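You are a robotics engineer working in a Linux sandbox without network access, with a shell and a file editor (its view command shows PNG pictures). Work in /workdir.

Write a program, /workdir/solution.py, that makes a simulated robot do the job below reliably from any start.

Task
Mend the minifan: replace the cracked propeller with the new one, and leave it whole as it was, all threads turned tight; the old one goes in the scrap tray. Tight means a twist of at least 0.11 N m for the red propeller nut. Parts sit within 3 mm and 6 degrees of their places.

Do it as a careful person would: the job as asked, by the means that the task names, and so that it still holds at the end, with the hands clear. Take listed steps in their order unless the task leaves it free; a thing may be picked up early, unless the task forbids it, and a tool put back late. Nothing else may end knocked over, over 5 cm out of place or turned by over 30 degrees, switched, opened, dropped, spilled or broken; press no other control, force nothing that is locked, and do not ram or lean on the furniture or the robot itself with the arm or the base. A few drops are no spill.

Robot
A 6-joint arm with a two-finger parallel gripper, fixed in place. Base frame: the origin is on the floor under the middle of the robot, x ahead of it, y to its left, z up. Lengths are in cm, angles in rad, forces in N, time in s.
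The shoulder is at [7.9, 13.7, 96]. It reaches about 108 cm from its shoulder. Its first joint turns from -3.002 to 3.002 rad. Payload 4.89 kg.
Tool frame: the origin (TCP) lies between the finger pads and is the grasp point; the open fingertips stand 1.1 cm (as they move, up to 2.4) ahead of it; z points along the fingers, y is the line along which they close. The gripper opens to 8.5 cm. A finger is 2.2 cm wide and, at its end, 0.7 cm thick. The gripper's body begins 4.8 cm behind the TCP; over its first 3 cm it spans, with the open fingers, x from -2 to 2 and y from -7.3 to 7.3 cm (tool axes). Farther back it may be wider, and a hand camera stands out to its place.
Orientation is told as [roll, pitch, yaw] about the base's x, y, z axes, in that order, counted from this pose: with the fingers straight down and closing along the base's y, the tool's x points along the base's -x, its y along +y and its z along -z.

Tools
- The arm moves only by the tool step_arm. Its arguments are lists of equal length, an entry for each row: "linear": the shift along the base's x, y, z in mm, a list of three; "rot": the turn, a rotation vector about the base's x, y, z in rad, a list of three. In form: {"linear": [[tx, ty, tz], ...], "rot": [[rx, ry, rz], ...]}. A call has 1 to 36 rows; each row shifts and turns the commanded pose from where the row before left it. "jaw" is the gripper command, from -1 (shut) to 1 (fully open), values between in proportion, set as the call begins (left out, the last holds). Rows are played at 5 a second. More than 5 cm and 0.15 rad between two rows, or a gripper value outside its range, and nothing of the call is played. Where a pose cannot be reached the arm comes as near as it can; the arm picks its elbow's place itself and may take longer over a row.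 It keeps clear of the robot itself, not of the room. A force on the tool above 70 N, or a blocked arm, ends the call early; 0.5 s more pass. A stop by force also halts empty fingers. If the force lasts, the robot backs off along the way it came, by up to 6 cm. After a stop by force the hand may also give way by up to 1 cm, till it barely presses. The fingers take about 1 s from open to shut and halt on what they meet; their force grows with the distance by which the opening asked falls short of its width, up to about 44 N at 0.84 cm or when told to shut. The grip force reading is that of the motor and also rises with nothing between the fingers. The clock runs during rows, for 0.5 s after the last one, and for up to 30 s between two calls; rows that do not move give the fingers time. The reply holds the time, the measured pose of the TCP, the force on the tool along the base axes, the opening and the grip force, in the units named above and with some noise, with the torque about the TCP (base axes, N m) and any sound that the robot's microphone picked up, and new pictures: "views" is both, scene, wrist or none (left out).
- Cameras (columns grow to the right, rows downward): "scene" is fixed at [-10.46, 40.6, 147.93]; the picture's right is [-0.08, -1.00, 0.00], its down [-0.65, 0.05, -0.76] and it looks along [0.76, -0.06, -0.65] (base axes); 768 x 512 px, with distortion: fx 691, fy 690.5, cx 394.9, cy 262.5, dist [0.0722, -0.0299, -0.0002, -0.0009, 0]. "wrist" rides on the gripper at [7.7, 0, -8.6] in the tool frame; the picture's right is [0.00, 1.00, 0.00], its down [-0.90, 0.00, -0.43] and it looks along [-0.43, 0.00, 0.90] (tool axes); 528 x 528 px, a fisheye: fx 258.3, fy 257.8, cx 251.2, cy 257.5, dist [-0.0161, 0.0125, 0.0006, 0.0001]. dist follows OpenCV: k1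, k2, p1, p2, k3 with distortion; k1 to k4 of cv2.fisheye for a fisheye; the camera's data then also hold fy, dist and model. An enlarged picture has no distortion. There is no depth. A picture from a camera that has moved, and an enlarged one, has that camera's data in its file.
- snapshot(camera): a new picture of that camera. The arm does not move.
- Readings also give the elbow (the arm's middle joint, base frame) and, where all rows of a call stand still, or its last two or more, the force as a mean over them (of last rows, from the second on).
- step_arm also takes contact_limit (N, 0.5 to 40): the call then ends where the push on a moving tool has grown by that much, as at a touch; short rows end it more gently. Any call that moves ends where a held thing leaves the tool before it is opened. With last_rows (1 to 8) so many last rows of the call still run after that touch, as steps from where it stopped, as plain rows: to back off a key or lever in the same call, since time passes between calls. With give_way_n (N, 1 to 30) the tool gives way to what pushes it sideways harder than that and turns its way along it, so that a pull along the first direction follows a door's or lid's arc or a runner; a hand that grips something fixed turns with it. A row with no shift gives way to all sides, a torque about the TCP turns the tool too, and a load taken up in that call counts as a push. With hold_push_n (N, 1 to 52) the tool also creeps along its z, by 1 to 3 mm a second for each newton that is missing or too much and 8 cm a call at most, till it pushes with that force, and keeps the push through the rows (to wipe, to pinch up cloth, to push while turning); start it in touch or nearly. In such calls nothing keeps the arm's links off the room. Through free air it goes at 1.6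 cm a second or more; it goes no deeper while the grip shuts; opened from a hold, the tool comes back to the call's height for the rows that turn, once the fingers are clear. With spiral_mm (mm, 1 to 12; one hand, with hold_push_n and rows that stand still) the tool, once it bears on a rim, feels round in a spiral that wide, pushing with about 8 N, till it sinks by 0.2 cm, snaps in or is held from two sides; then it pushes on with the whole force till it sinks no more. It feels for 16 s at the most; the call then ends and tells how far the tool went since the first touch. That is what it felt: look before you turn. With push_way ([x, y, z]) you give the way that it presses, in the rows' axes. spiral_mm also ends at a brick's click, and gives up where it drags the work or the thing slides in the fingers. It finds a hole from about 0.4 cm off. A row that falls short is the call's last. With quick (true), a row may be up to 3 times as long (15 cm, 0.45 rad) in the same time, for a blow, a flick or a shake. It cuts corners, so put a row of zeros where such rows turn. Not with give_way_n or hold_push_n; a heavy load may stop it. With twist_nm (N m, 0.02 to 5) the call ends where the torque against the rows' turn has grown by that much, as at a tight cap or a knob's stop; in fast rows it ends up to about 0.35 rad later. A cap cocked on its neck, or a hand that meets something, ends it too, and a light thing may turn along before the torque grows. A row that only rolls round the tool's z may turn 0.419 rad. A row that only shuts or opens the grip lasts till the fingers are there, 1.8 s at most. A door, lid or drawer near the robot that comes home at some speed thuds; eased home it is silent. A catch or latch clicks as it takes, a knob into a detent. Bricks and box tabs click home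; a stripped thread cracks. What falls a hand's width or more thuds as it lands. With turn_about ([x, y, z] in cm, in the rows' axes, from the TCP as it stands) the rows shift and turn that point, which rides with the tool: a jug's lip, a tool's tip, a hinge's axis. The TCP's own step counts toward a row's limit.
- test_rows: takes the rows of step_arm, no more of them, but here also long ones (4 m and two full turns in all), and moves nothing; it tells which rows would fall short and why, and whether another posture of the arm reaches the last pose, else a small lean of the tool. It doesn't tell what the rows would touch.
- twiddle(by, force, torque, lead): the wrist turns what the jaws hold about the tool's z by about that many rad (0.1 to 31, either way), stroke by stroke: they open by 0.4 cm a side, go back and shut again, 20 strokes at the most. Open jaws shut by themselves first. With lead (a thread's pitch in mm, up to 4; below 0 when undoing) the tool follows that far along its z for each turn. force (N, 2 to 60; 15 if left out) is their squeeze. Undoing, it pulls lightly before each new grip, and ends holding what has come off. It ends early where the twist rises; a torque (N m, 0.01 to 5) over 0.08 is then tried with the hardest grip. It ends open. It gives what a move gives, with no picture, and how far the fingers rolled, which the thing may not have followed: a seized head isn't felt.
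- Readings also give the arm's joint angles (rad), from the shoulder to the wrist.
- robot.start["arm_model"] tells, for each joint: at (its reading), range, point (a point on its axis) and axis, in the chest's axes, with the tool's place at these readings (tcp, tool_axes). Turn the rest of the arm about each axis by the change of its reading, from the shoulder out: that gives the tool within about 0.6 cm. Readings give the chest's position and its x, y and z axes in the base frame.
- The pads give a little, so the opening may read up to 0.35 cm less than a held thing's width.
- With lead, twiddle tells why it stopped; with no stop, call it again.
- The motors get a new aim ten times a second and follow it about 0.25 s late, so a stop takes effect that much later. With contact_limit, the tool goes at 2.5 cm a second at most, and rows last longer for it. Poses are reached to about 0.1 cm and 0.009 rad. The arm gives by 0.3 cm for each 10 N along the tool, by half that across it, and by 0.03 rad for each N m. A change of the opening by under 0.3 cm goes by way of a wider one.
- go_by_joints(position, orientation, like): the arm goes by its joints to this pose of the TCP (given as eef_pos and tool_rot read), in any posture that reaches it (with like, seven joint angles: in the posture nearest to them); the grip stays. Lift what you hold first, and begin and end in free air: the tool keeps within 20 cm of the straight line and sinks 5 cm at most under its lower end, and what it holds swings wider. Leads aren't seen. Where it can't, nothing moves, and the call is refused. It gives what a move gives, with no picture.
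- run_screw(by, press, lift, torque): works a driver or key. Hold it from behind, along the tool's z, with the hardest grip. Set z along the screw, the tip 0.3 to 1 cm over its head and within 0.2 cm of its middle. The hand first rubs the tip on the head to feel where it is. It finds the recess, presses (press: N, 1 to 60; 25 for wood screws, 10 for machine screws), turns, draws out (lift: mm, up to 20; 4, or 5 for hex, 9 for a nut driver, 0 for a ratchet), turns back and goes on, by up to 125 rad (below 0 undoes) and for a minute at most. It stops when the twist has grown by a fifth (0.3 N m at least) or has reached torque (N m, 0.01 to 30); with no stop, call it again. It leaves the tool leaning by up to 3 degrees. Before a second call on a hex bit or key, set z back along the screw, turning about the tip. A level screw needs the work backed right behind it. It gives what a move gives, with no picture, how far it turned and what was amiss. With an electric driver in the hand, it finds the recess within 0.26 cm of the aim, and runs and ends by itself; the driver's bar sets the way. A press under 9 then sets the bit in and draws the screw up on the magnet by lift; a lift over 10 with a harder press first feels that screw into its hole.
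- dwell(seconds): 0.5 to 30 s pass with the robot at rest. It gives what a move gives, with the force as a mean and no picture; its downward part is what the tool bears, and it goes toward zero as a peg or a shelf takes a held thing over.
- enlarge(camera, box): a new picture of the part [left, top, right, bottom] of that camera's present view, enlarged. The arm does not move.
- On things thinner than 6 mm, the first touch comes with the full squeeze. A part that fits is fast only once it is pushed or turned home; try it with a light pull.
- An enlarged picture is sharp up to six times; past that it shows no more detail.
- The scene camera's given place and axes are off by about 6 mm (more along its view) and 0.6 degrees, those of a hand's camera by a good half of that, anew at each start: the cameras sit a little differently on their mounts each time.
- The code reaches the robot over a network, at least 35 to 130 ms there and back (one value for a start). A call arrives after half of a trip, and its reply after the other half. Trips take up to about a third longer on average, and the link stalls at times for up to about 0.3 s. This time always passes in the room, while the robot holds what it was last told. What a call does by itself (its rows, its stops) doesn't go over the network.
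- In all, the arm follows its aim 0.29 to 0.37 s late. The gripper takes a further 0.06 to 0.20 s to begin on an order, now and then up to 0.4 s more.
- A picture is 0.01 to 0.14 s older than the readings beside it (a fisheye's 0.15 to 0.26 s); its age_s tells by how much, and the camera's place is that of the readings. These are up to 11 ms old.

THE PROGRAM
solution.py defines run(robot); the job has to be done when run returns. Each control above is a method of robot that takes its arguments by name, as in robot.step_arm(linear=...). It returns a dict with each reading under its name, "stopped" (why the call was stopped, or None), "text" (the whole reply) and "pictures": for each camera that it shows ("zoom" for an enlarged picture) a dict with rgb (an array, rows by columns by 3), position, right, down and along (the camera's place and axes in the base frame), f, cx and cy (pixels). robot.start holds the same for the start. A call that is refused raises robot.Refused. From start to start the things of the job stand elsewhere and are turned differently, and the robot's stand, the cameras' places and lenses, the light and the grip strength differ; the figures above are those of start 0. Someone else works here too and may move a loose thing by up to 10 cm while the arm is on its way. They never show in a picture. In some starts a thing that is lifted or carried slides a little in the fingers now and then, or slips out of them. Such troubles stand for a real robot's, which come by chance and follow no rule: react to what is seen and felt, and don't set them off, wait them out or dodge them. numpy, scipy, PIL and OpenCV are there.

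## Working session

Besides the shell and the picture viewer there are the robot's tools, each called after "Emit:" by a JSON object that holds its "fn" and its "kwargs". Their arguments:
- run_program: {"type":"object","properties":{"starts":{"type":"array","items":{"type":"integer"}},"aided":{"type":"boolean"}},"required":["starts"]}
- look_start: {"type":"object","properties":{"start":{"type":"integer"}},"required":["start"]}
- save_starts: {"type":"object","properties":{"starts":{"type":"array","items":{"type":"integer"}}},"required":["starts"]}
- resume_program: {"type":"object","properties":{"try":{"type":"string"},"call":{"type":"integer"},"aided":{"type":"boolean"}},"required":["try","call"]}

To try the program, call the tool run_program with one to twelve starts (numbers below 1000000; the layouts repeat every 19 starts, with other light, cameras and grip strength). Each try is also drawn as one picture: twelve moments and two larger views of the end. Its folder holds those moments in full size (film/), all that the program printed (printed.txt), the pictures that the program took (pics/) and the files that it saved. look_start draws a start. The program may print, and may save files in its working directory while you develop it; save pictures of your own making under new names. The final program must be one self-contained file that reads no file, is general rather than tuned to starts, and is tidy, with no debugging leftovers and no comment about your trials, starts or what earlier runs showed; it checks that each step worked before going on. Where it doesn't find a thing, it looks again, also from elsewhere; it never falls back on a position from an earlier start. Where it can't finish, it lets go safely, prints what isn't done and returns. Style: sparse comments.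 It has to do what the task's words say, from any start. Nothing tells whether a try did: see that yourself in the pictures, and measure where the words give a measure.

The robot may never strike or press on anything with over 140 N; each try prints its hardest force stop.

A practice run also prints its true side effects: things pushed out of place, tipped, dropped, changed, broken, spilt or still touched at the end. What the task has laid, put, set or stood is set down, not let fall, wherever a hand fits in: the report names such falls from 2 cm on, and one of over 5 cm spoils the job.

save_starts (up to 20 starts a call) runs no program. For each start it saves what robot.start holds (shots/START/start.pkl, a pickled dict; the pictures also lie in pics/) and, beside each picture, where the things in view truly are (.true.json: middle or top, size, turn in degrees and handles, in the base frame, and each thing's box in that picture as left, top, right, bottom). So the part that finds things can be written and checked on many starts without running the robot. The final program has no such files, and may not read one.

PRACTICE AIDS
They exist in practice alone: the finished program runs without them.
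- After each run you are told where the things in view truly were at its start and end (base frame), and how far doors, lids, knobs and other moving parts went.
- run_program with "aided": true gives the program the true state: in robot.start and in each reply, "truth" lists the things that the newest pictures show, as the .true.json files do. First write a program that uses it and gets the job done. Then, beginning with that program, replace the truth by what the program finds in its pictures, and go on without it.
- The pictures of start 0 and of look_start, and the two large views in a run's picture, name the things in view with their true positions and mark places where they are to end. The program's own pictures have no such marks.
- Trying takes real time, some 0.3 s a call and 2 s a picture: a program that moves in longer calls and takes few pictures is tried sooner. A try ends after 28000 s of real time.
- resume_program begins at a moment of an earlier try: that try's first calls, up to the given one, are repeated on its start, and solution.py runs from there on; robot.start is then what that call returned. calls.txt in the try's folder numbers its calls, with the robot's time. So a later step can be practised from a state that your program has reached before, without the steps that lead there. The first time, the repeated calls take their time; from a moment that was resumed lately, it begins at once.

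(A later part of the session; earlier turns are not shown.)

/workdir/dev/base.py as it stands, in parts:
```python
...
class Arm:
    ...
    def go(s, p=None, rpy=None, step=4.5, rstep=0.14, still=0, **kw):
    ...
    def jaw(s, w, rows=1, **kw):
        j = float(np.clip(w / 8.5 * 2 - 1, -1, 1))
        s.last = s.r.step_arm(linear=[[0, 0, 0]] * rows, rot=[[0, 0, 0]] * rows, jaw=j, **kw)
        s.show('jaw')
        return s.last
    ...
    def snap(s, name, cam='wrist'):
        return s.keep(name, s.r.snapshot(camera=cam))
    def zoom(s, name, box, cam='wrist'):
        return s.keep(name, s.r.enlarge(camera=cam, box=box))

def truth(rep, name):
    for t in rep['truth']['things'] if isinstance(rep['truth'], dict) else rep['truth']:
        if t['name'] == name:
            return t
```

Emit:
{"fn": "run_program", "kwargs": {"starts": [0], "aided": true}}

```text
start 0: the program ran to its end; ended at 16 s after 21 calls; force stops 0; side effects: none; picture: runs/002_start0/film.png
truly, at the start (base frame, cm): new propeller middle [63.4, 45.7, 74.1], turned -34.0 degrees; red propeller nut middle [47.7, 60.5, 84.1], turned -45.0 degrees; small wire guard middle [47.7, 60.5, 85.0], turned -45.0 degrees; cracked propeller middle [47.6, 60.1, 81.9], turned -45.0 degrees; scrap tray top [73.9, 31.5, 73.3], turned -45.0 degrees
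truly, at the end (base frame, cm): new propeller middle [63.4, 45.7, 74.1], turned -34.0 degrees; red propeller nut middle [47.7, 60.5, 84.1], turned -45.0 degrees; small wire guard middle [47.7, 60.5, 85.0], turned -45.0 degrees; cracked propeller middle [47.6, 60.1, 81.9], turned -45.0 degrees; scrap tray top [73.9, 31.5, 73.3], turned -45.0 degrees; minifan leaflet middle [84.9, 51.7, 85.3], turned -45.0 degrees; repair board middle [51.2, 54.1, 72.4], turned -45.0 degrees; scrap tray middle [73.9, 31.5, 74.0], turned -45.0 degrees; desk minifan middle [47.7, 60.5, 78.4], turned -45.0 degrees; right table drawer middle [64.3, 43.5, 61.1], slid to 0.0 (shut 0.0, open 30.0); steel parts dish middle [53.7, 77.8, 73.3], turned -45.0 degrees
truly, parts that move: left table drawer slides from 0 (shut) to 300 (open) mm: 0 at the start, 0 to 0 on the way, 0 at the end; right table drawer slides from 0 (shut) to 300 (open) mm: 0 at the start, 0 to 0 on the way, 0 at the end
tre': [47.7, 60.5, 85.0], 'size': [17.0, 17.0, 4.4], 'yaw': -45.0, 'tilt': 0, 'foot_top_z': [82.8, 87.2]}, {'name': 'cracked propeller', 'centre': [47.6, 60.1, 81.9], 'size': [12.7, 12.5, 2.4], 'yaw': -45.0, 'tilt': 0, 'foot_top_z': [80.7, 83.1]}, {'name': 'scrap tray', 'top': [73.9, 31.5, 73.3], 'size': [15.9, 18.4], 'yaw': -45.0}, {'name': 'desk minifan', 'centre': [47.7, 60.5, 78.4], 'size': [20.8, 17.0, 11.1], 'yaw': -45.0, 'tilt': 0, 'foot_top_z': [72.9, 84.0]}, {'name': 'repair board', 'centre': [51.2, 54.1, 72.4], 'size': [82.0, 25.0, 0.9], 'yaw': -45.0, 'tilt': 0, 'foot_top_z': [72.0, 72.9]}, {'name': 'steel parts dish', 'centre': [53.7, 77.8, 73.3], 'size': [9.4, 9.2, 2.5], 'yaw': -45.0, 'tilt': 0, 'foot_top_z': [72.0, 74.5]}, {'name': 'spinner nut', 'centre': [48.0, 86.3, 73.3], 'size': [4.1,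 4.1, 2.7], 'yaw': -45.0, 'tilt': 0, 'foot_top_z': [72.0, 74.7]}]
go t 5.7 p [47.6, 60.48, 92.84] r [0.0, 0.0, 0.784] F [0.9, 0.1, 0.3] T [-0.02, -0.01, 0.01] w 8.51 g 0.0 j6 0.002 stop None ['mean force: [0.56, 0.44, -0.56]', "joints allow a turn about the tool's z of: [2.967, -2.967]"]
1.74 times; it has an f, cx and cy of its own {'position': array([ 42.12,  55.09, 101.6 ]), 'right': array([-0.7069,  0.7073, -0.0008]), 'down': array([0.6381, 0.6382, 0.4307]), 'along': array([ 0.3051,  0.3038, -0.9025]), 'f': 450.7, 'cx': 254.2, 'cy': 270.2, 'age_s': 0.219}
go t 7.4 p [52.94, 65.84, 92.9] r [0.0, 0.0, 0.784] F [-0.4, 0.0, 0.7] T [0.01, 0.01, 0.0] w 8.51 g 0.1 j6 0.002 stop None ['mean force: [0.34, 0.43, 0.17]', "joints allow a turn about the tool's z of: [2.967, -2.967]"]
go t 9.9 p [63.25, 45.6, 99.82] r [0.0, 0.0, 0.784] F [0.5, -0.1, 1.3] T [0.02, -0.01, -0.03] w 8.51 g 0.0 j6 -0.295 stop None ['mean force: [-0.08, -0.74, 0.1]', "joints allow a turn about the tool's z of: [3.316, -2.618]"]
go t 12.2 p [63.35, 45.67, 79.82] r [0.0, 0.0, 0.784] F [-0.2, 0.0, -0.2] T [-0.05, -0.01, 0.01] w 8.51 g 0.2 j6 -0.295 stop None ['mean force: [0.17, 0.41, -0.91]', "joints allow a turn about the tool's z of: [3.316, -2.618]"]
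go t 13.9 p [68.21, 50.69, 82.03] r [0.0, 0.0, 0.784] F [0.4, 0.1, -0.5] T [0.0, 0.01, -0.02] w 8.51 g 0.1 j6 -0.267 stop None ['mean force: [0.2, 0.33, 0.25]', "joints allow a turn about the tool's z of: [3.316, -2.793]"]
go t 16.2 p [63.5, 45.66, 100.01] r [0.0, 0.0, 0.784] F [0.0, 0.2, -0.5] T [0.02, -0.03, 0.0] w 8.51 g 0.0 j6 -0.297 stop None ['mean force: [-0.75, -0.31, 0.6]', "joints allow a turn about the tool's z of: [3.316, -2.618]"]
```

```bash
cd /workdir; ls -R runs/002_start0; cat runs/002_start0/printed.txt | cut -c1-600; cat runs/002_start0/calls.txt | cut -c1-200
```

```text
runs/002_start0:
calls.txt
card.pkl
card3.pkl
fan.pkl
film
film.png
pics
printed.txt
solution.py
w1.pkl
w2.pkl
w2z.pkl
w3.pkl
w3z.pkl
w4.pkl
w4z.pkl
w5.pkl
w5z.pkl
w6.pkl
w6z.pkl

runs/002_start0/film:
00_0s.png
01_0s.png
02_6s.png
03_6s.png
04_6s.png
05_6s.png
06_12s.png
07_12s.png
08_12s.png
09_12s.png
10_16s.png
11_16s.png

runs/002_start0/pics:
000_scene.json
000_scene.png
000_wrist.json
000_wrist.png
001_zoom.json
001_zoom.png
002_zoom.json
002_zoom.png
003_zoom.json
003_zoom.png
005_wrist.json
005_wrist.png
008_wrist.json
008_wrist.png
009_zoom.json
009_zoom.png
011_wrist.json
011_wrist.png
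012_zoom.json
012_zoom.png
014_wrist.json
014_wrist.png
015_zoom.json
015_zoom.png
018_wrist.json
018_wrist.png
019_zoom.json
019_zoom.png
021_wrist.json
021_wrist.png
022_zoom.json
022_zoom.png
[{'name': 'new propeller', 'centre': [63.4, 45.7, 74.1], 'size': [12.7, 12.5, 2.4], 'yaw': -34.0, 'tilt': 0, 'foot_top_z': [72.9, 75.3]}, {'name': 'red propeller nut', 'centre': [47.7, 60.5, 84.1], 'size': [2.6, 2.6, 1.9], 'yaw': -45.0, 'tilt': 0, 'foot_top_z': [83.1, 85.0]}, {'name': 'small wire guard', 'centre': [47.7, 60.5, 85.0], 'size': [17.0, 17.0, 4.4], 'yaw': -45.0, 'tilt': 0, 'foot_top_z': [82.8, 87.2]}, {'name': 'cracked propeller', 'centre': [47.6, 60.1, 81.9], 'size': [12.7, 12.5, 2.4], 'yaw': -45.0, 'tilt': 0, 'foot_top_z': [80.7, 83.1]}, {'name': 'scrap tray', 'top': [73.9, 31.5,
go t 3.8 p [47.76, 60.43, 104.99] r [0.0, -0.003, 0.784] F [0.3, 0.5, -0.6] T [0.01, 0.0, 0.0] w 8.51 g 0.0 j6 0.0 stop None ['mean force: [0.04, 1.03, 0.36]', "joints allow a turn about the tool's z of: [2.967, -2.967]"]
taken
[{'name': 'new propeller', 'centre': [63.4, 45.7, 74.1], 'size': [12.7, 12.5, 2.4], 'yaw': -34.0, 'tilt': 0, 'foot_top_z': [72.9, 75.3]}, {'name': 'red propeller nut', 'centre': [47.7, 60.5, 84.1], 'size': [2.6, 2.6, 1.9], 'yaw': -45.0, 'tilt': 0, 'foot_top_z': [83.1, 85.0]}, {'name': 'small wire guard', 'centre': [47.7, 60.5, 85.0], 'size': [17.0, 17.0, 4.4], 'yaw': -45.0, 'tilt': 0, 'foot_top_z': [82.8, 87.2]}, {'name': 'cracked propeller', 'centre': [47.6, 60.1, 81.9], 'size': [12.7, 12.5, 2.4], 'yaw': -45.0, 'tilt': 0, 'foot_top_z': [80.7, 83.1]}, {'name': 'scrap tray', 'top': [73.9, 31.5,
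go t 5.7 p [47.6, 60.48, 92.84] r [0.0, 0.0, 0.784] F [0.9, 0.1, 0.3] T [-0.02, -0.01, 0.01] w 8.51 g 0.0 j6 0.002 stop None ['mean force: [0.56, 0.44, -0.56]', "joints allow a turn about the tool's z of: [2.967, -2.967]"]
1.74 times; it has an f, cx and cy of its own {'position': array([ 42.12,  55.09, 101.6 ]), 'right': array([-0.7069,  0.7073, -0.0008]), 'down': array([0.6381, 0.6382, 0.4307]), 'along': array([ 0.3051,  0.3038, -0.9025]), 'f': 450.7, 'cx': 254.2, 'cy': 270.2, 'age_s': 0.219}
go t 7.4 p [52.94, 65.84, 92.9] r [0.0, 0.0, 0.784] F [-0.4, 0.0, 0.7] T [0.01, 0.01, 0.0] w 8.51 g 0.1 j6 0.002 stop None ['mean force: [0.34, 0.43, 0.17]', "joints allow a turn about the tool's z of: [2.967, -2.967]"]
go t 9.9 p [63.25, 45.6, 99.82] r [0.0, 0.0, 0.784] F [0.5, -0.1, 1.3] T [0.02, -0.01, -0.03] w 8.51 g 0.0 j6 -0.295 stop None ['mean force: [-0.08, -0.74, 0.1]', "joints allow a turn about the tool's z of: [3.316, -2.618]"]
go t 12.2 p [63.35, 45.67, 79.82] r [0.0, 0.0, 0.784] F [-0.2, 0.0, -0.2] T [-0.05, -0.01, 0.01] w 8.51 g 0.2 j6 -0.295 stop None ['mean force: [0.17, 0.41, -0.91]', "joints allow a turn about the tool's z of: [3.316, -2.618]"]
go t 13.9 p [68.21, 50.69, 82.03] r [0.0, 0.0, 0.784] F [0.4, 0.1, -0.5] T [0.0, 0.01, -0.02] w 8.51 g 0.1 j6 -0.267 stop None ['mean force: [0.2, 0.33, 0.25]', "joints allow a turn about the tool's z of: [3.316, -2.793]"]
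go t 16.2 p [63.5, 45.66, 100.01] r [0.0, 0.0, 0.784] F [0.0, 0.2, -0.5] T [0.02, -0.03, 0.0] w 8.51 g 0.0 j6 -0.297 stop None ['mean force: [-0.75, -0.31, 0.6]', "joints allow a turn about the tool's z of: [3.316, -2.618]"]
1 0.1 s enlarge
2 0.2 s enlarge
3 0.2 s enlarge
4 3.8 s step_arm
5 3.9 s snapshot
6 5.7 s step_arm
7 5.7 s snapshot
8 5.8 s enlarge
9 7.4 s step_arm
10 7.4 s snapshot
11 7.5 s enlarge
12 9.9 s step_arm
13 9.9 s snapshot
14 10.0 s enlarge
15 12.2 s step_arm
16 12.2 s snapshot
17 12.3 s enlarge
18 13.9 s step_arm
19 13.9 s snapshot
20 14.0 s enlarge
21 16.2 s step_arm
```

View /workdir/runs/002_start0/pics/001_zoom.png

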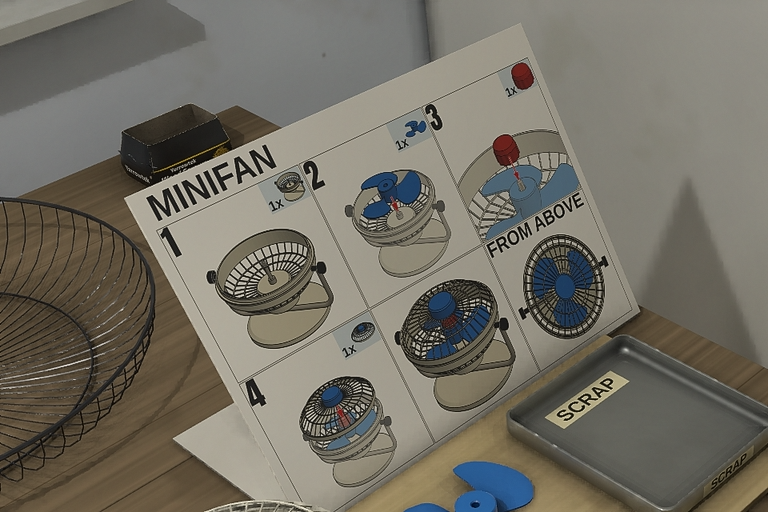

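```bash
cd /workdir; cat > dev/mont.py <<'EOF'
import sys
from PIL import Image, ImageDraw
out=sys.argv[1]; cols=int(sys.argv[2]); fs=sys.argv[3:]
ims=[Image.open(f).convert('RGB') for f in fs]
w=max(i.width for i in ims); h=max(i.height for i in ims)
W=Image.new('RGB',(w*cols,h*((len(ims)+cols-1)//cols)))
for k,i in enumerate(ims):
    W.paste(i,(w*(k%cols),h*(k//cols))); ImageDraw.Draw(W).text((w*(k%cols)+3,h*(k//cols)+3),'/'.join(fs[k].split('/')[-3:]),fill=(255,255,0))
W.save(out)
EOF
cd runs/002_start0/pics; python3 /workdir/dev/mont.py /tmp/a.png 3 005_wrist.png 008_wrist.png 009_zoom.png 011_wrist.png 012_zoom.png 014_wrist.png;  python3 /workdir/dev/mont.py /tmp/b.png 3 015_zoom.png 018_wrist.png 019_zoom.png 021_wrist.png 022_zoom.png 003_zoom.png
```

```text
(no output)
```

View /tmp/a.png

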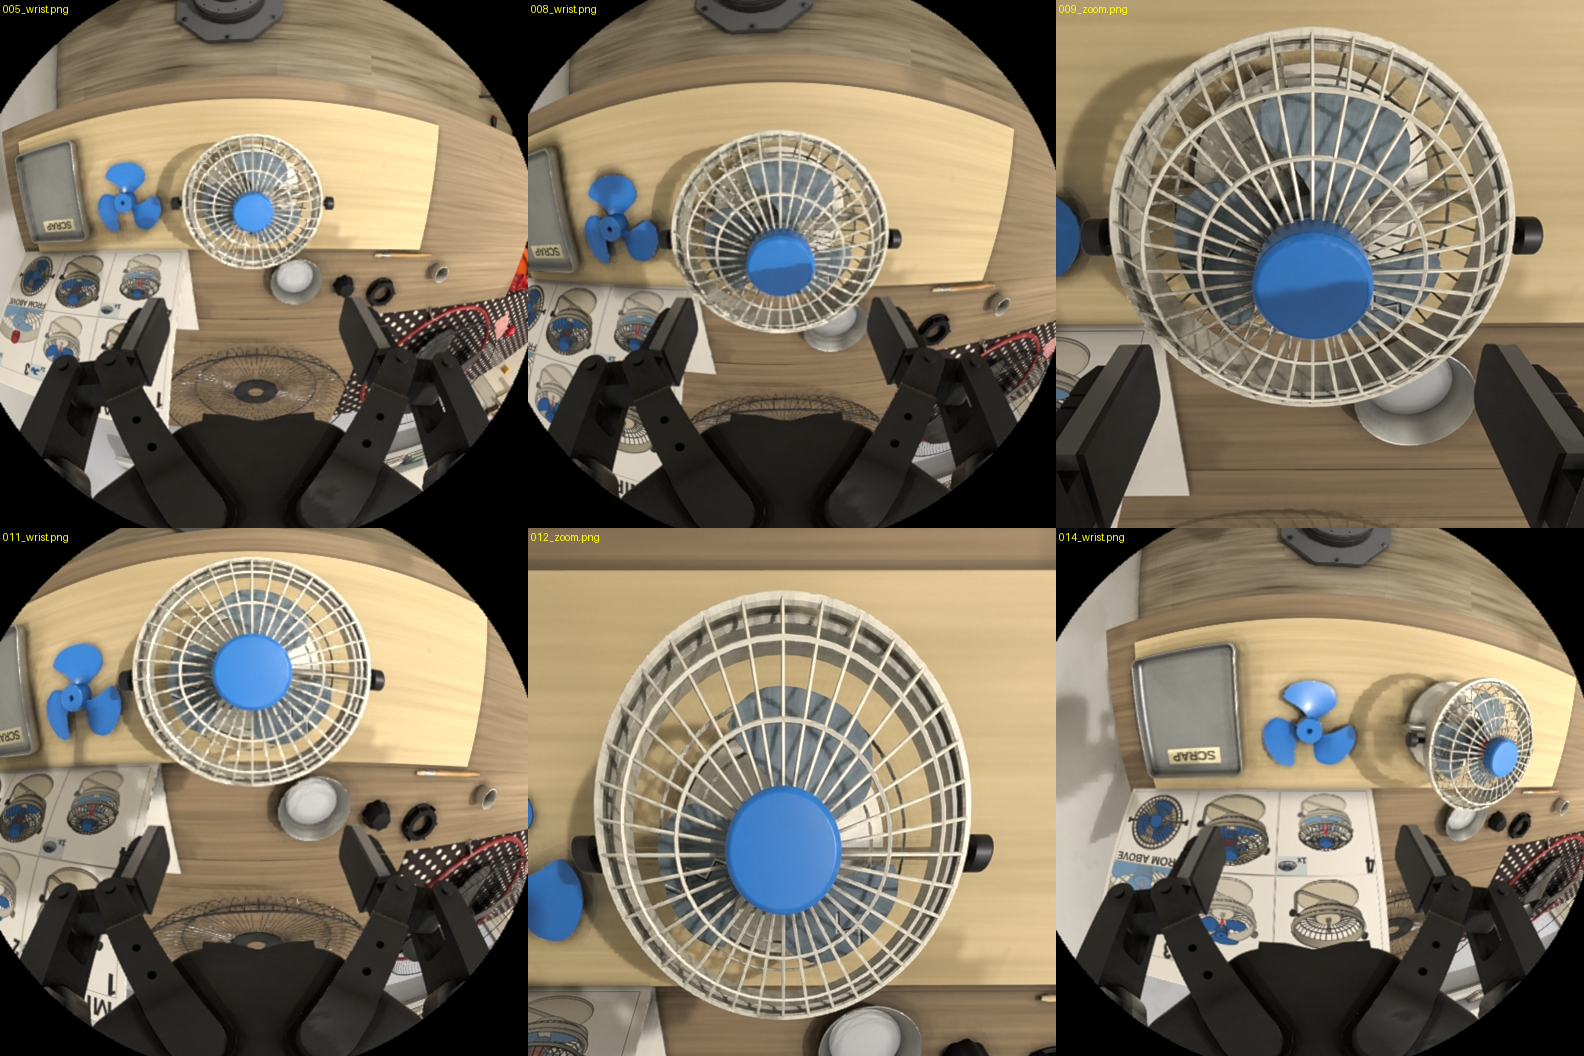

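View /tmp/b.png

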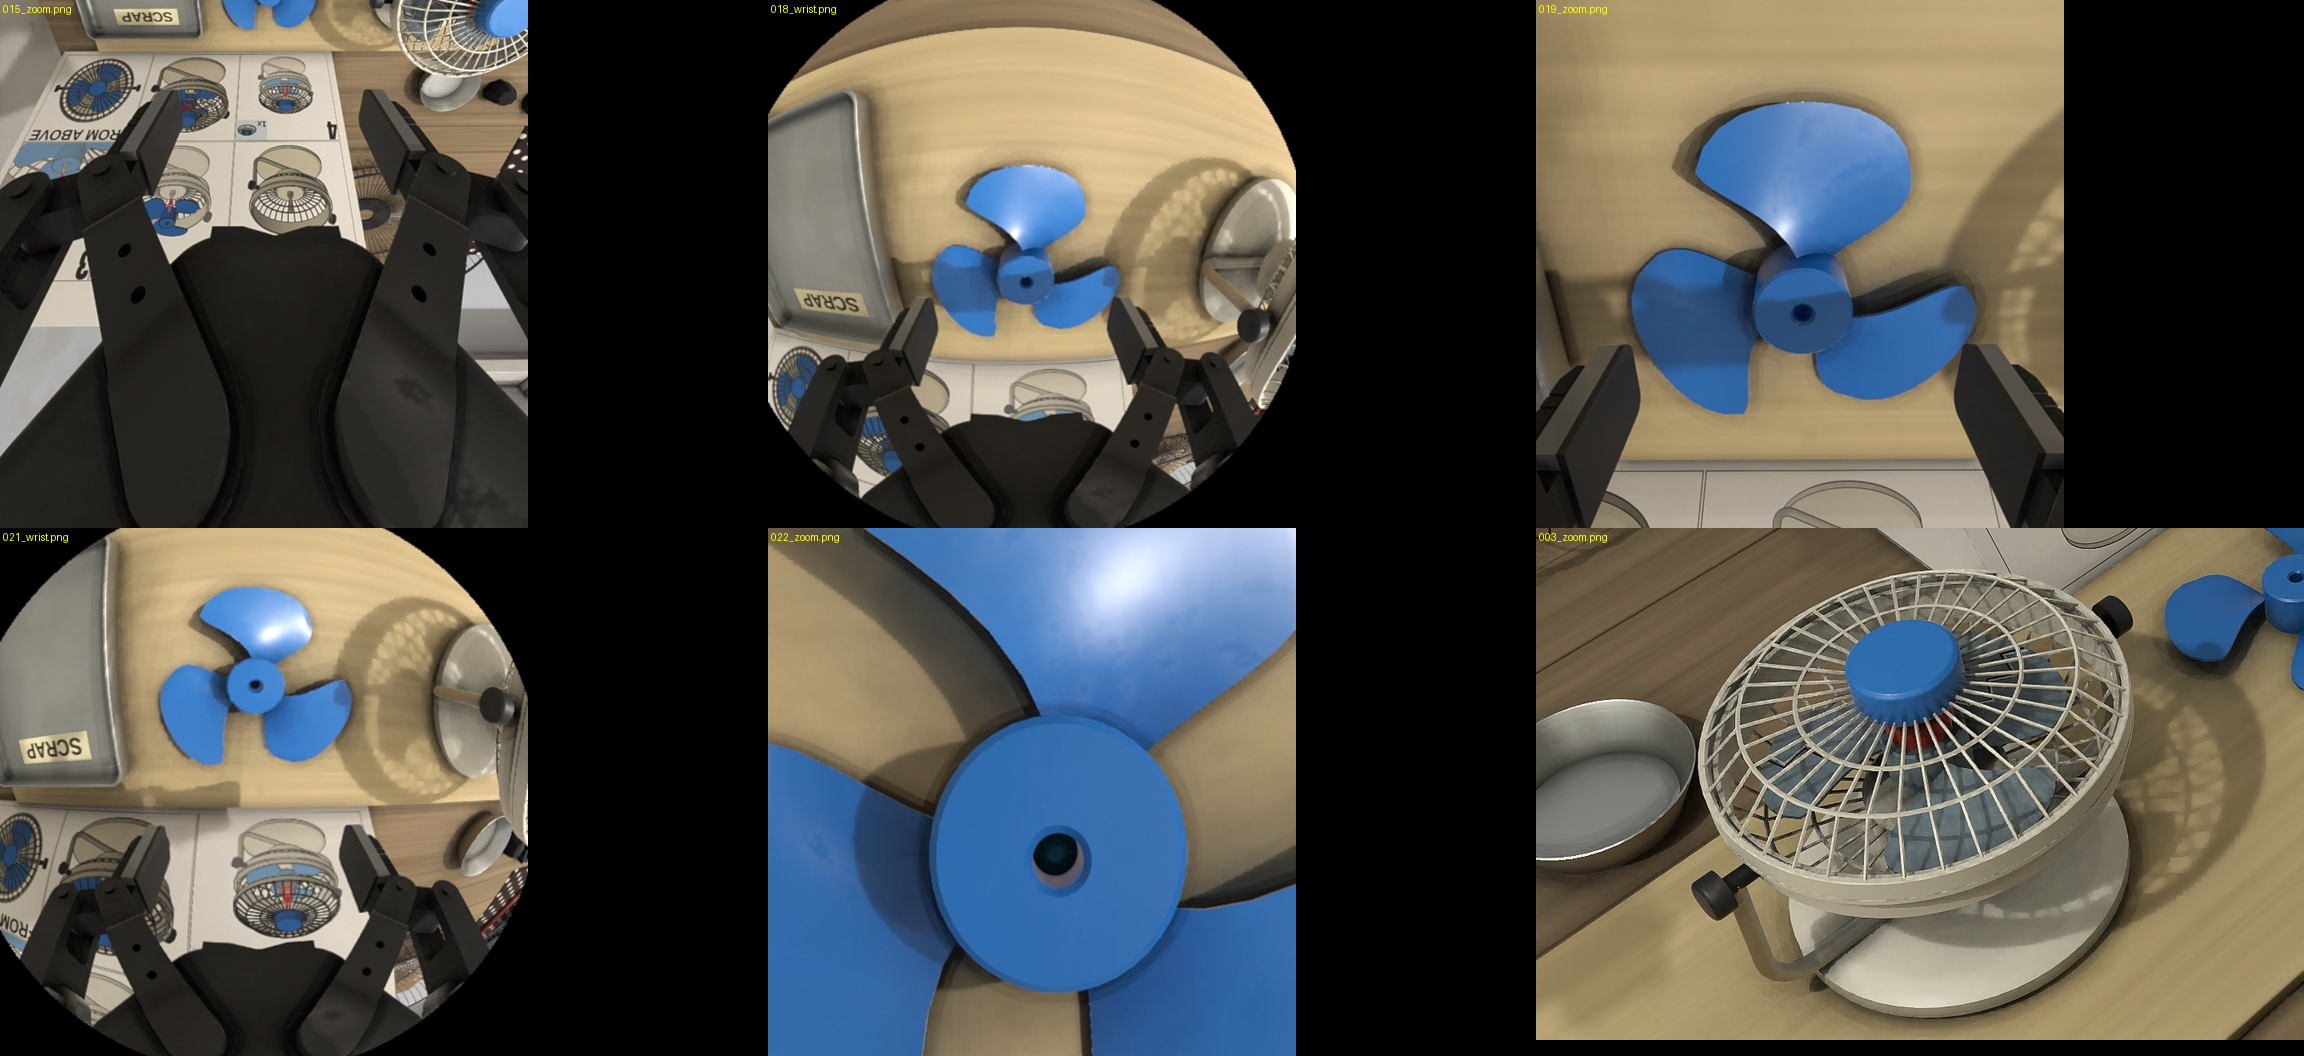

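```bash
cd /workdir; cat > dev/vis.py <<'EOF'
import numpy as np, cv2, pickle
def load(path):
    r=pickle.load(open(path,'rb')); return list(r['pictures'].values())[0]
def axes(c): return np.array([c['right'],c['down'],c['along']],float)
def project(c,P):
    q=(np.asarray(P,float)-np.asarray(c['position']))@axes(c).T
    x,y,z=q[...,0],q[...,1],q[...,2]
    m=c.get('model')
    if m=='fisheye':
        r=np.hypot(x,y)+1e-12; th=np.arctan2(r,z); k=c['dist']
        t=th*(1+k[0]*th**2+k[1]*th**4+k[2]*th**6+k[3]*th**8); u,v=x/r*t,y/r*t
    else:
        u,v=x/z,y/z
        if m=='radial':
            k1,k2,p1,p2,k3=c['dist']; r2=u*u+v*v; g=1+k1*r2+k2*r2**2+k3*r2**3
            u,v=u*g+2*p1*u*v+p2*(r2+2*u*u), v*g+p1*(r2+2*v*v)+2*p2*u*v
    return np.stack([c['cx']+c['f']*u,c['cy']+c.get('fy',c['f'])*v],-1)
def ray(c,px):
    px=np.asarray(px,float)
    K=np.array([[c['f'],0,c['cx']],[0,c.get('fy',c['f']),c['cy']],[0,0,1]])
    p=px.reshape(-1,1,2); m=c.get('model')
    if m=='fisheye': n=cv2.fisheye.undistortPoints(p,K,np.array(c['dist'],float))
    else: n=cv2.undistortPoints(p,K,np.array(c['dist'],float) if m=='radial' else None)
    d=np.c_[n.reshape(-1,2),np.ones(len(p))]@axes(c)
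    d/=np.linalg.norm(d,axis=1,keepdims=True)
    return d.reshape(px.shape[:-1]+(3,))
def onplane(c,px,z):
    d=ray(c,px); o=np.asarray(c['position'])
    return o+d*((z-o[2])/d[...,2])[...,None]
def ortho(c,cen,z,half,res):
    n=int(2*half/res); g=(np.arange(n)-(n-1)/2)*res
    X,Y=np.meshgrid(cen[0]+g,cen[1]-g)
    px=project(c,np.stack([X,Y,np.full_like(X,z)],-1)).astype(np.float32)
    return cv2.remap(c['rgb'],px[...,0],px[...,1],cv2.INTER_LINEAR)
EOF
cd dev; python3 -c "
from vis import *
R='../runs/002_start0/'
c=load(R+'w3z.pkl'); print(onplane(c,[[199,322],[313,322],[256,258],[256,386]],87.2))
print(onplane(c,[[67,280],[443,280],[256,63],[256,491]],84.0))
c=load(R+'w6z.pkl'); print(onplane(c,[[163,326],[420,326],[291,187],[291,465],[258,332],[324,332],[266,332],[316,332]],75.3))
c=load(R+'fan.pkl')
for z in [87.2,86.5,86,85.6,85.3,85,84,83.5,83,82.8]: print(z,project(c,[47.7-2.1*.95,60.5-2.1*.33,z]),project(c,[47.7-8.5*.95,60.5-8.5*.33,z]))
print(project(c,[47.7,60.5,87.2]))
"
cat > e2.py <<'EOF'
def run(robot):
    a = Arm(robot)
    g = np.array(truth(robot.start, 'small wire guard')['centre'])
    y = np.pi / 4
    U = np.array([1, -1, 0]) / 2 ** .5; V = np.array([1, 1, 0]) / 2 ** .5
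    a.go([g[0], g[1], 100], [0, 0, y])
    a.go([g[0], g[1], 88.2], still=3)
    a.jaw(5.5)
    a.zoom('s1', [100, 250, 270, 460], 'scene')
    a.snap('w1')
    a.jaw(0, rows=6)
    a.zoom('s2', [100, 250, 270, 460], 'scene')
    a.snap('w2')
    for i in range(8):
        a.go(a.p + [0, 0, 0.2], still=2, contact_limit=20)
    a.zoom('s3', [100, 250, 270, 460], 'scene')
    print(a.snap('w3')['truth'])
EOF
cat base.py e2.py > ../solution.py
```

```text
[[48.84934926 58.91190275 87.2       ]
 [45.82047387 61.9425248  87.2       ]
 [45.91130231 58.99618801 87.2       ]
 [48.97853515 62.0801775  87.2       ]]
[[51.99941224 53.38510443 84.        ]
 [40.34445627 65.04853486 84.        ]
 [41.46269131 54.54840945 84.        ]
 [53.38170178 66.53253487 84.        ]]
[[64.32413663 44.8397394  75.3       ]
 [61.92241182 47.24264537 75.3       ]
 [61.99339807 44.88369005 75.3       ]
 [64.38486464 47.31407854 75.3       ]
 [63.48853104 45.779809   75.3       ]
 [62.87037587 46.39826405 75.3       ]
 [63.41360053 45.85477586 75.3       ]
 [62.94530115 46.32330242 75.3       ]]
87.2 [400.62909026 202.14274408] [435.69969738 323.64225825]
86.5 [404.04493324 214.29841089] [439.1081234  335.79103696]
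86 [406.46157873 222.89831947] [441.51817151 344.3812604 ]
85.6 [408.38112627 229.72924832] [443.4316821  351.20165685]
85.3 [409.81283119 234.82413355] [444.85842537 356.28705055]
85 [411.23777061 239.89494298] [446.2780374  361.34702609]
84 [415.93931764 256.6259343 ] [450.95925484 378.03246222]
83.5 [418.26264405 264.89375631] [453.27097704 386.27221901]
83 [420.56795615 273.09747232] [455.56375716 394.44445982]
82.8 [421.48508384 276.3611758 ] [456.47561749 397.69463725]
[389.95516819 165.16373367]
```

Emit:
{"fn": "run_program", "kwargs": {"starts": [0], "aided": true}}

```text
start 0: the program ran to its end; ended at 22 s after 18 calls; force stops 0; side effects: desk guard is still touched; picture: runs/003_start0/film.png
truly, at the start (base frame, cm): new propeller middle [63.4, 45.7, 74.1], turned -34.0 degrees; red propeller nut middle [47.7, 60.5, 84.1], turned -45.0 degrees; small wire guard middle [47.7, 60.5, 85.0], turned -45.0 degrees; cracked propeller middle [47.6, 60.1, 81.9], turned -45.0 degrees; scrap tray top [73.9, 31.5, 73.3], turned -45.0 degrees
truly, at the end (base frame, cm): new propeller middle [63.4, 45.7, 74.1], turned -34.0 degrees; red propeller nut middle [47.7, 60.5, 84.1], turned -45.0 degrees; small wire guard middle [47.8, 60.6, 86.6], turned -45.0 degrees; cracked propeller middle [47.6, 60.1, 81.9], turned -45.0 degrees; scrap tray top [73.9, 31.5, 73.3], turned -45.0 degrees; desk minifan middle [47.7, 60.5, 78.4], turned -45.0 degrees; repair board middle [51.2, 54.1, 72.4], turned -45.0 degrees; steel parts dish middle [53.7, 77.8, 73.3], turned -45.0 degrees; spinner nut middle [48.0, 86.3, 73.3], turned -45.0 degrees; left table drawer middle [32.1, 75.7, 61.1], slid to 0.0 (shut 0.0, open 30.0); grease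 brush middle [34.2, 90.8, 72.4], turned -45.0 degrees; right table drawer middle [64.3, 43.5, 61.1], slid to 0.0 (shut 0.0, open 30.0); guard nut middle [43.1, 94.1, 72.8], turned -45.0 degrees; minifan leaflet middle [84.9, 51.7, 85.3], turned -45.0 degrees; scrap tray middle [73.9, 31.5, 74.0], turned -45.0 degrees
truly, parts that move: left table drawer slides from 0 (shut) to 300 (open) mm: 0 at the start, 0 to 0 on the way, 0 at the end; right table drawer slides from 0 (shut) to 300 (open) mm: 0 at the start, 0 to 0 on the way, 0 at the end
, 0.002, 0.784] F [0.3, 0.9, -1.0] T [0.01, 0.0, 0.01] w 4.4 g 42.3 j6 0.0 stop None ['mean force: [0.05, -0.04, -0.68]', "joints allow a turn about the tool's z of: [2.967, -2.967]"]
go t 22.0 p [47.76, 60.54, 89.82] r [0.0, 0.002, 0.784] F [0.0, 0.3, -0.2] T [0.02, -0.01, -0.01] w 4.4 g 42.4 j6 0.0 stop None ['mean force: [0.07, 0.03, -0.79]', "joints allow a turn about the tool's z of: [2.967, -2.967]"]
[{'name': 'new propeller', 'centre': [63.4, 45.7, 74.1], 'size': [12.7, 12.5, 2.4], 'yaw': -34.0, 'tilt': 0, 'foot_top_z': [72.9, 75.3]}, {'name': 'red propeller nut', 'centre': [47.7, 60.5, 84.1], 'size': [2.6, 2.6, 1.9], 'yaw': -45.0, 'tilt': 0, 'foot_top_z': [83.1, 85.0]}, {'name': 'small wire guard', 'centre': [47.8, 60.6, 86.6], 'size': [17.0, 17.0, 4.4], 'yaw': -45.0, 'tilt': 0, 'foot_top_z': [84.4, 88.8]}, {'name': 'cracked propeller', 'centre': [47.6, 60.1, 81.9], 'size': [12.7, 12.5, 2.4], 'yaw': -45.0, 'tilt': 0, 'foot_top_z': [80.7, 83.1]}, {'name': 'scrap tray', 'top': [73.9, 31.5, 73.3], 'size': [15.9, 18.4], 'yaw': -45.0}, {'name': 'desk minifan', 'centre': [47.7, 60.5, 78.4], 'size': [20.8, 17.0, 11.1], 'yaw': -45.0, 'tilt': 0, 'foot_top_z': [72.9, 84.0]}, {'name': 'repair board', 'centre': [51.2, 54.1, 72.4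], 'size': [82.0, 25.0, 0.9], 'yaw': -45.0, 'tilt': 0, 'foot_top_z': [72.0, 72.9]}, {'name': 'steel parts dish', 'centre': [53.7, 77.8, 73.3], 'size': [9.4, 9.2, 2.5], 'yaw': -45.0, 'tilt': 0, 'foot_top_z': [72.0, 74.5]}, {'name': 'spinner nut', 'centre': [48.0, 86.3, 73.3], 'size': [4.1, 4.1, 2.7], 'yaw': -45.0, 'tilt': 0, 'foot_top_z': [72.0, 74.7]}, {'name': 'left table drawer', 'centre': [32.1, 75.7, 61.1], 'handles': [[20.0, 63.5, 62.9]], 'moves': 'slides', 'axis': [-0.71, -0.71, 0.0], 'now': 0.0, 'shut_open': [0.0, 30.0]}, {'name': 'grease brush', 'centre': [34.2, 90.8, 72.4], 'size': [15.0, 0.8, 0.8], 'yaw': -45.0, 'tilt': 9, 'foot_top_z': [71.9, 72.8]}, {'name': 'right table drawer', 'centre': [64.3, 43.5, 61.1], 'handles': [[52.1, 31.3, 62.9]], 'moves': 'slides', 'axis': [-0.71, -0.71, 0.0], 'now': 0.0, 'shut_open': [0.0, 30.0]}, {'name': 'guard nut', 'centre': [43.1, 94.1, 72.8], 'size': [6.9, 6.1, 1.6], 'yaw': -45.0, 'tilt': 0, 'foot_top_z': [72.0, 73.6]}, {'name': 'minifan leaflet', 'centre': [84.9, 51.7, 85.3], 'size': [42.0, 19.3, 26.5], 'yaw': -45.0, 'tilt': 0, 'foot_top_z': [72.0, 98.5]}, {'name': 'scrap tray', 'centre': [73.9, 31.5, 74.0], 'size': [16.5, 19.0, 2.2], 'yaw': -45.0, 'tilt': 0, 'foot_top_z': [72.9, 75.1]}]
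```

```bash
cd /workdir; cut -c1-200 runs/003_start0/printed.txt; cd runs/003_start0/pics; python3 /workdir/dev/mont.py /tmp/a.png 3 *zoom.png $(ls *wrist.png | tail -3)
```

```text
go t 4.3 p [47.64, 60.39, 100.12] r [0.002, 0.002, 0.784] F [0.3, 0.5, -0.6] T [0.01, 0.02, 0.01] w 8.51 g 0.1 j6 -0.002 stop None ["joints allow a turn about the tool's z of: [2.967, -2.967]"]
go t 7.2 p [47.51, 60.52, 88.16] r [0.002, 0.002, 0.784] F [0.5, 0.6, 1.0] T [0.0, -0.01, -0.07] w 8.51 g 0.0 j6 0.002 stop None ['mean force: [0.14, 0.01, -0.29]', "joints allow a turn about the tool
jaw t 8.6 p [47.51, 60.53, 88.17] r [0.002, 0.002, 0.784] F [0.1, 0.3, 0.8] T [-0.01, 0.01, 0.0] w 5.51 g 0.0 j6 0.002 stop None ['mean force: [0.14, -0.01, -0.16]', "joints allow a turn about the too
jaw t 11.1 p [47.63, 60.42, 88.23] r [0.0, 0.002, 0.784] F [1.1, -3.6, 2.1] T [0.0, 0.06, 0.02] w 4.4 g 42.1 j6 0.002 stop None ['mean force: [1.62, -2.77, 1.51]', "joints allow a turn about the tool'
go t 12.6 p [47.64, 60.43, 88.23] r [0.0, 0.002, 0.784] F [-0.5, -2.5, -1.8] T [0.0, -0.01, 0.0] w 4.4 g 42.9 j6 0.002 stop None ['mean force: [-0.14, -2.86, -1.15]', "joints allow a turn about the to
go t 13.9 p [47.63, 60.53, 88.61] r [0.0, 0.002, 0.784] F [0.8, -0.6, -0.4] T [-0.02, 0.03, 0.0] w 4.4 g 42.6 j6 0.002 stop None ['mean force: [-0.06, -0.12, -0.82]', "joints allow a turn about the to
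go t 15.3 p [47.75, 60.53, 88.82] r [0.0, 0.002, 0.784] F [0.6, -1.3, -2.2] T [-0.04, 0.01, -0.01] w 4.4 g 42.5 j6 0.0 stop None ['mean force: [-0.08, 0.07, -0.44]', "joints allow a turn about the too
go t 16.6 p [47.68, 60.54, 89.02] r [0.0, 0.002, 0.784] F [0.5, 0.2, -0.4] T [-0.02, 0.0, 0.0] w 4.4 g 42.7 j6 0.002 stop None ['mean force: [0.02, -0.18, -0.95]', "joints allow a turn about the tool'
go t 18.0 p [47.75, 60.55, 89.19] r [0.0, 0.002, 0.784] F [0.0, -0.6, -1.1] T [0.01, 0.01, 0.0] w 4.4 g 42.6 j6 0.0 stop None ['mean force: [0.05, 0.04, -0.73]', "joints allow a turn about the tool's 
go t 19.3 p [47.74, 60.53, 89.37] r [0.0, 0.002, 0.784] F [0.6, 0.5, -1.5] T [0.03, 0.0, -0.05] w 4.4 g 42.6 j6 0.0 stop None ['mean force: [-0.04, -0.07, -0.57]', "joints allow a turn about the tool'
go t 20.7 p [47.73, 60.54, 89.62] r [0.0, 0.002, 0.784] F [0.3, 0.9, -1.0] T [0.01, 0.0, 0.01] w 4.4 g 42.3 j6 0.0 stop None ['mean force: [0.05, -0.04, -0.68]', "joints allow a turn about the tool's 
go t 22.0 p [47.76, 60.54, 89.82] r [0.0, 0.002, 0.784] F [0.0, 0.3, -0.2] T [0.02, -0.01, -0.01] w 4.4 g 42.4 j6 0.0 stop None ['mean force: [0.07, 0.03, -0.79]', "joints allow a turn about the tool'
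[{'name': 'new propeller', 'centre': [63.4, 45.7, 74.1], 'size': [12.7, 12.5, 2.4], 'yaw': -34.0, 'tilt': 0, 'foot_top_z': [72.9, 75.3]}, {'name': 'red propeller nut', 'centre': [47.7, 60.5, 84.1], 's
```

View /tmp/a.png

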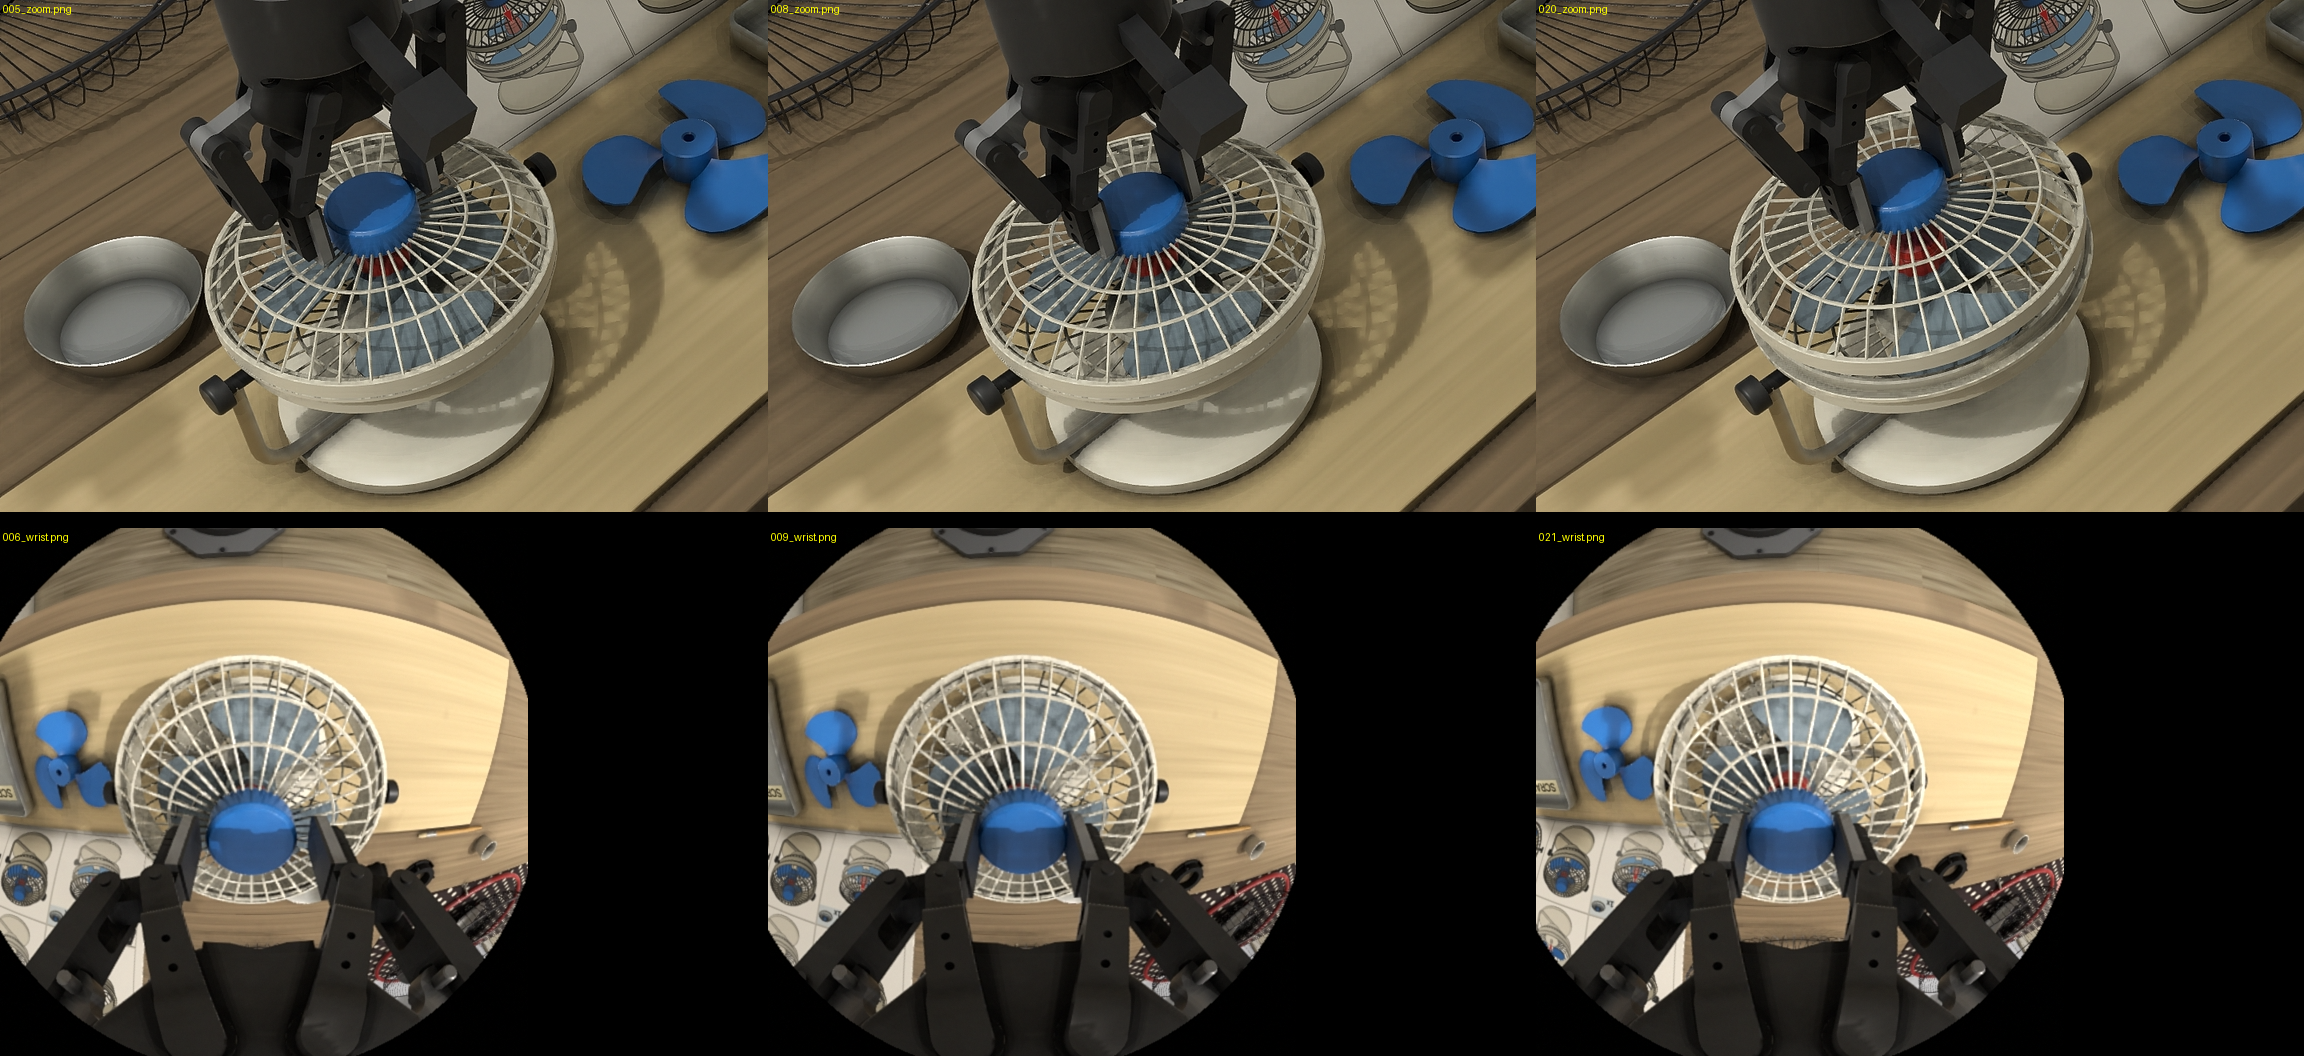

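```bash
cd /workdir/dev; cat > e3.py <<'EOF'
def tr(rep):
    for t in rep['truth']:
        if any(k in t['name'] for k in ('propeller', 'wire guard', 'desk minifan')):
            print('   ', t['name'], t.get('centre'), t.get('yaw'), t.get('tilt'), t.get('foot_top_z'))
def run(robot):
    a = Arm(robot)
    g = np.array([47.7, 60.5, 0])
    y = np.pi / 4
    U = np.array([1, -1, 0]) / 2 ** .5; V = np.array([1, 1, 0]) / 2 ** .5; Z = np.array([0, 0, 1.])
    a.go(g + Z * 94)
    q = g - 23 * U - 2 * V
    a.go(q + Z * 94)
    a.go(q + Z * 79.5)
    a.go(q + Z * 77, step=0.2, contact_limit=4)
    a.jaw(6.5)
    a.go(q + Z * 94)
    a.jaw(8.5)
    a.go(g + Z * 91 + 7.7 * V, still=2)
    tr(a.snap('w1'))
    a.zoom('w1z', [180, 70, 320, 210])
    a.zoom('s1', [140, 310, 240, 410], 'scene')
    a.go(g + Z * 88, still=2)
    a.zoom('w2z', [180, 220, 320, 360])
    a.jaw(4)
    a.go(g + Z * 85.7, still=2)
    a.zoom('s2', [140, 310, 240, 410], 'scene')
    a.jaw(0, rows=5)
    a.zoom('w3z', [180, 220, 320, 360])
    for i in range(6):
        a.go(rpy=[0, 0, y + 0.05 * (i + 1)], still=3, twist_nm=0.3)
    tr(a.snap('w4'))
EOF
cat base.py e3.py > ../solution.py
```

```text
(no output)
```

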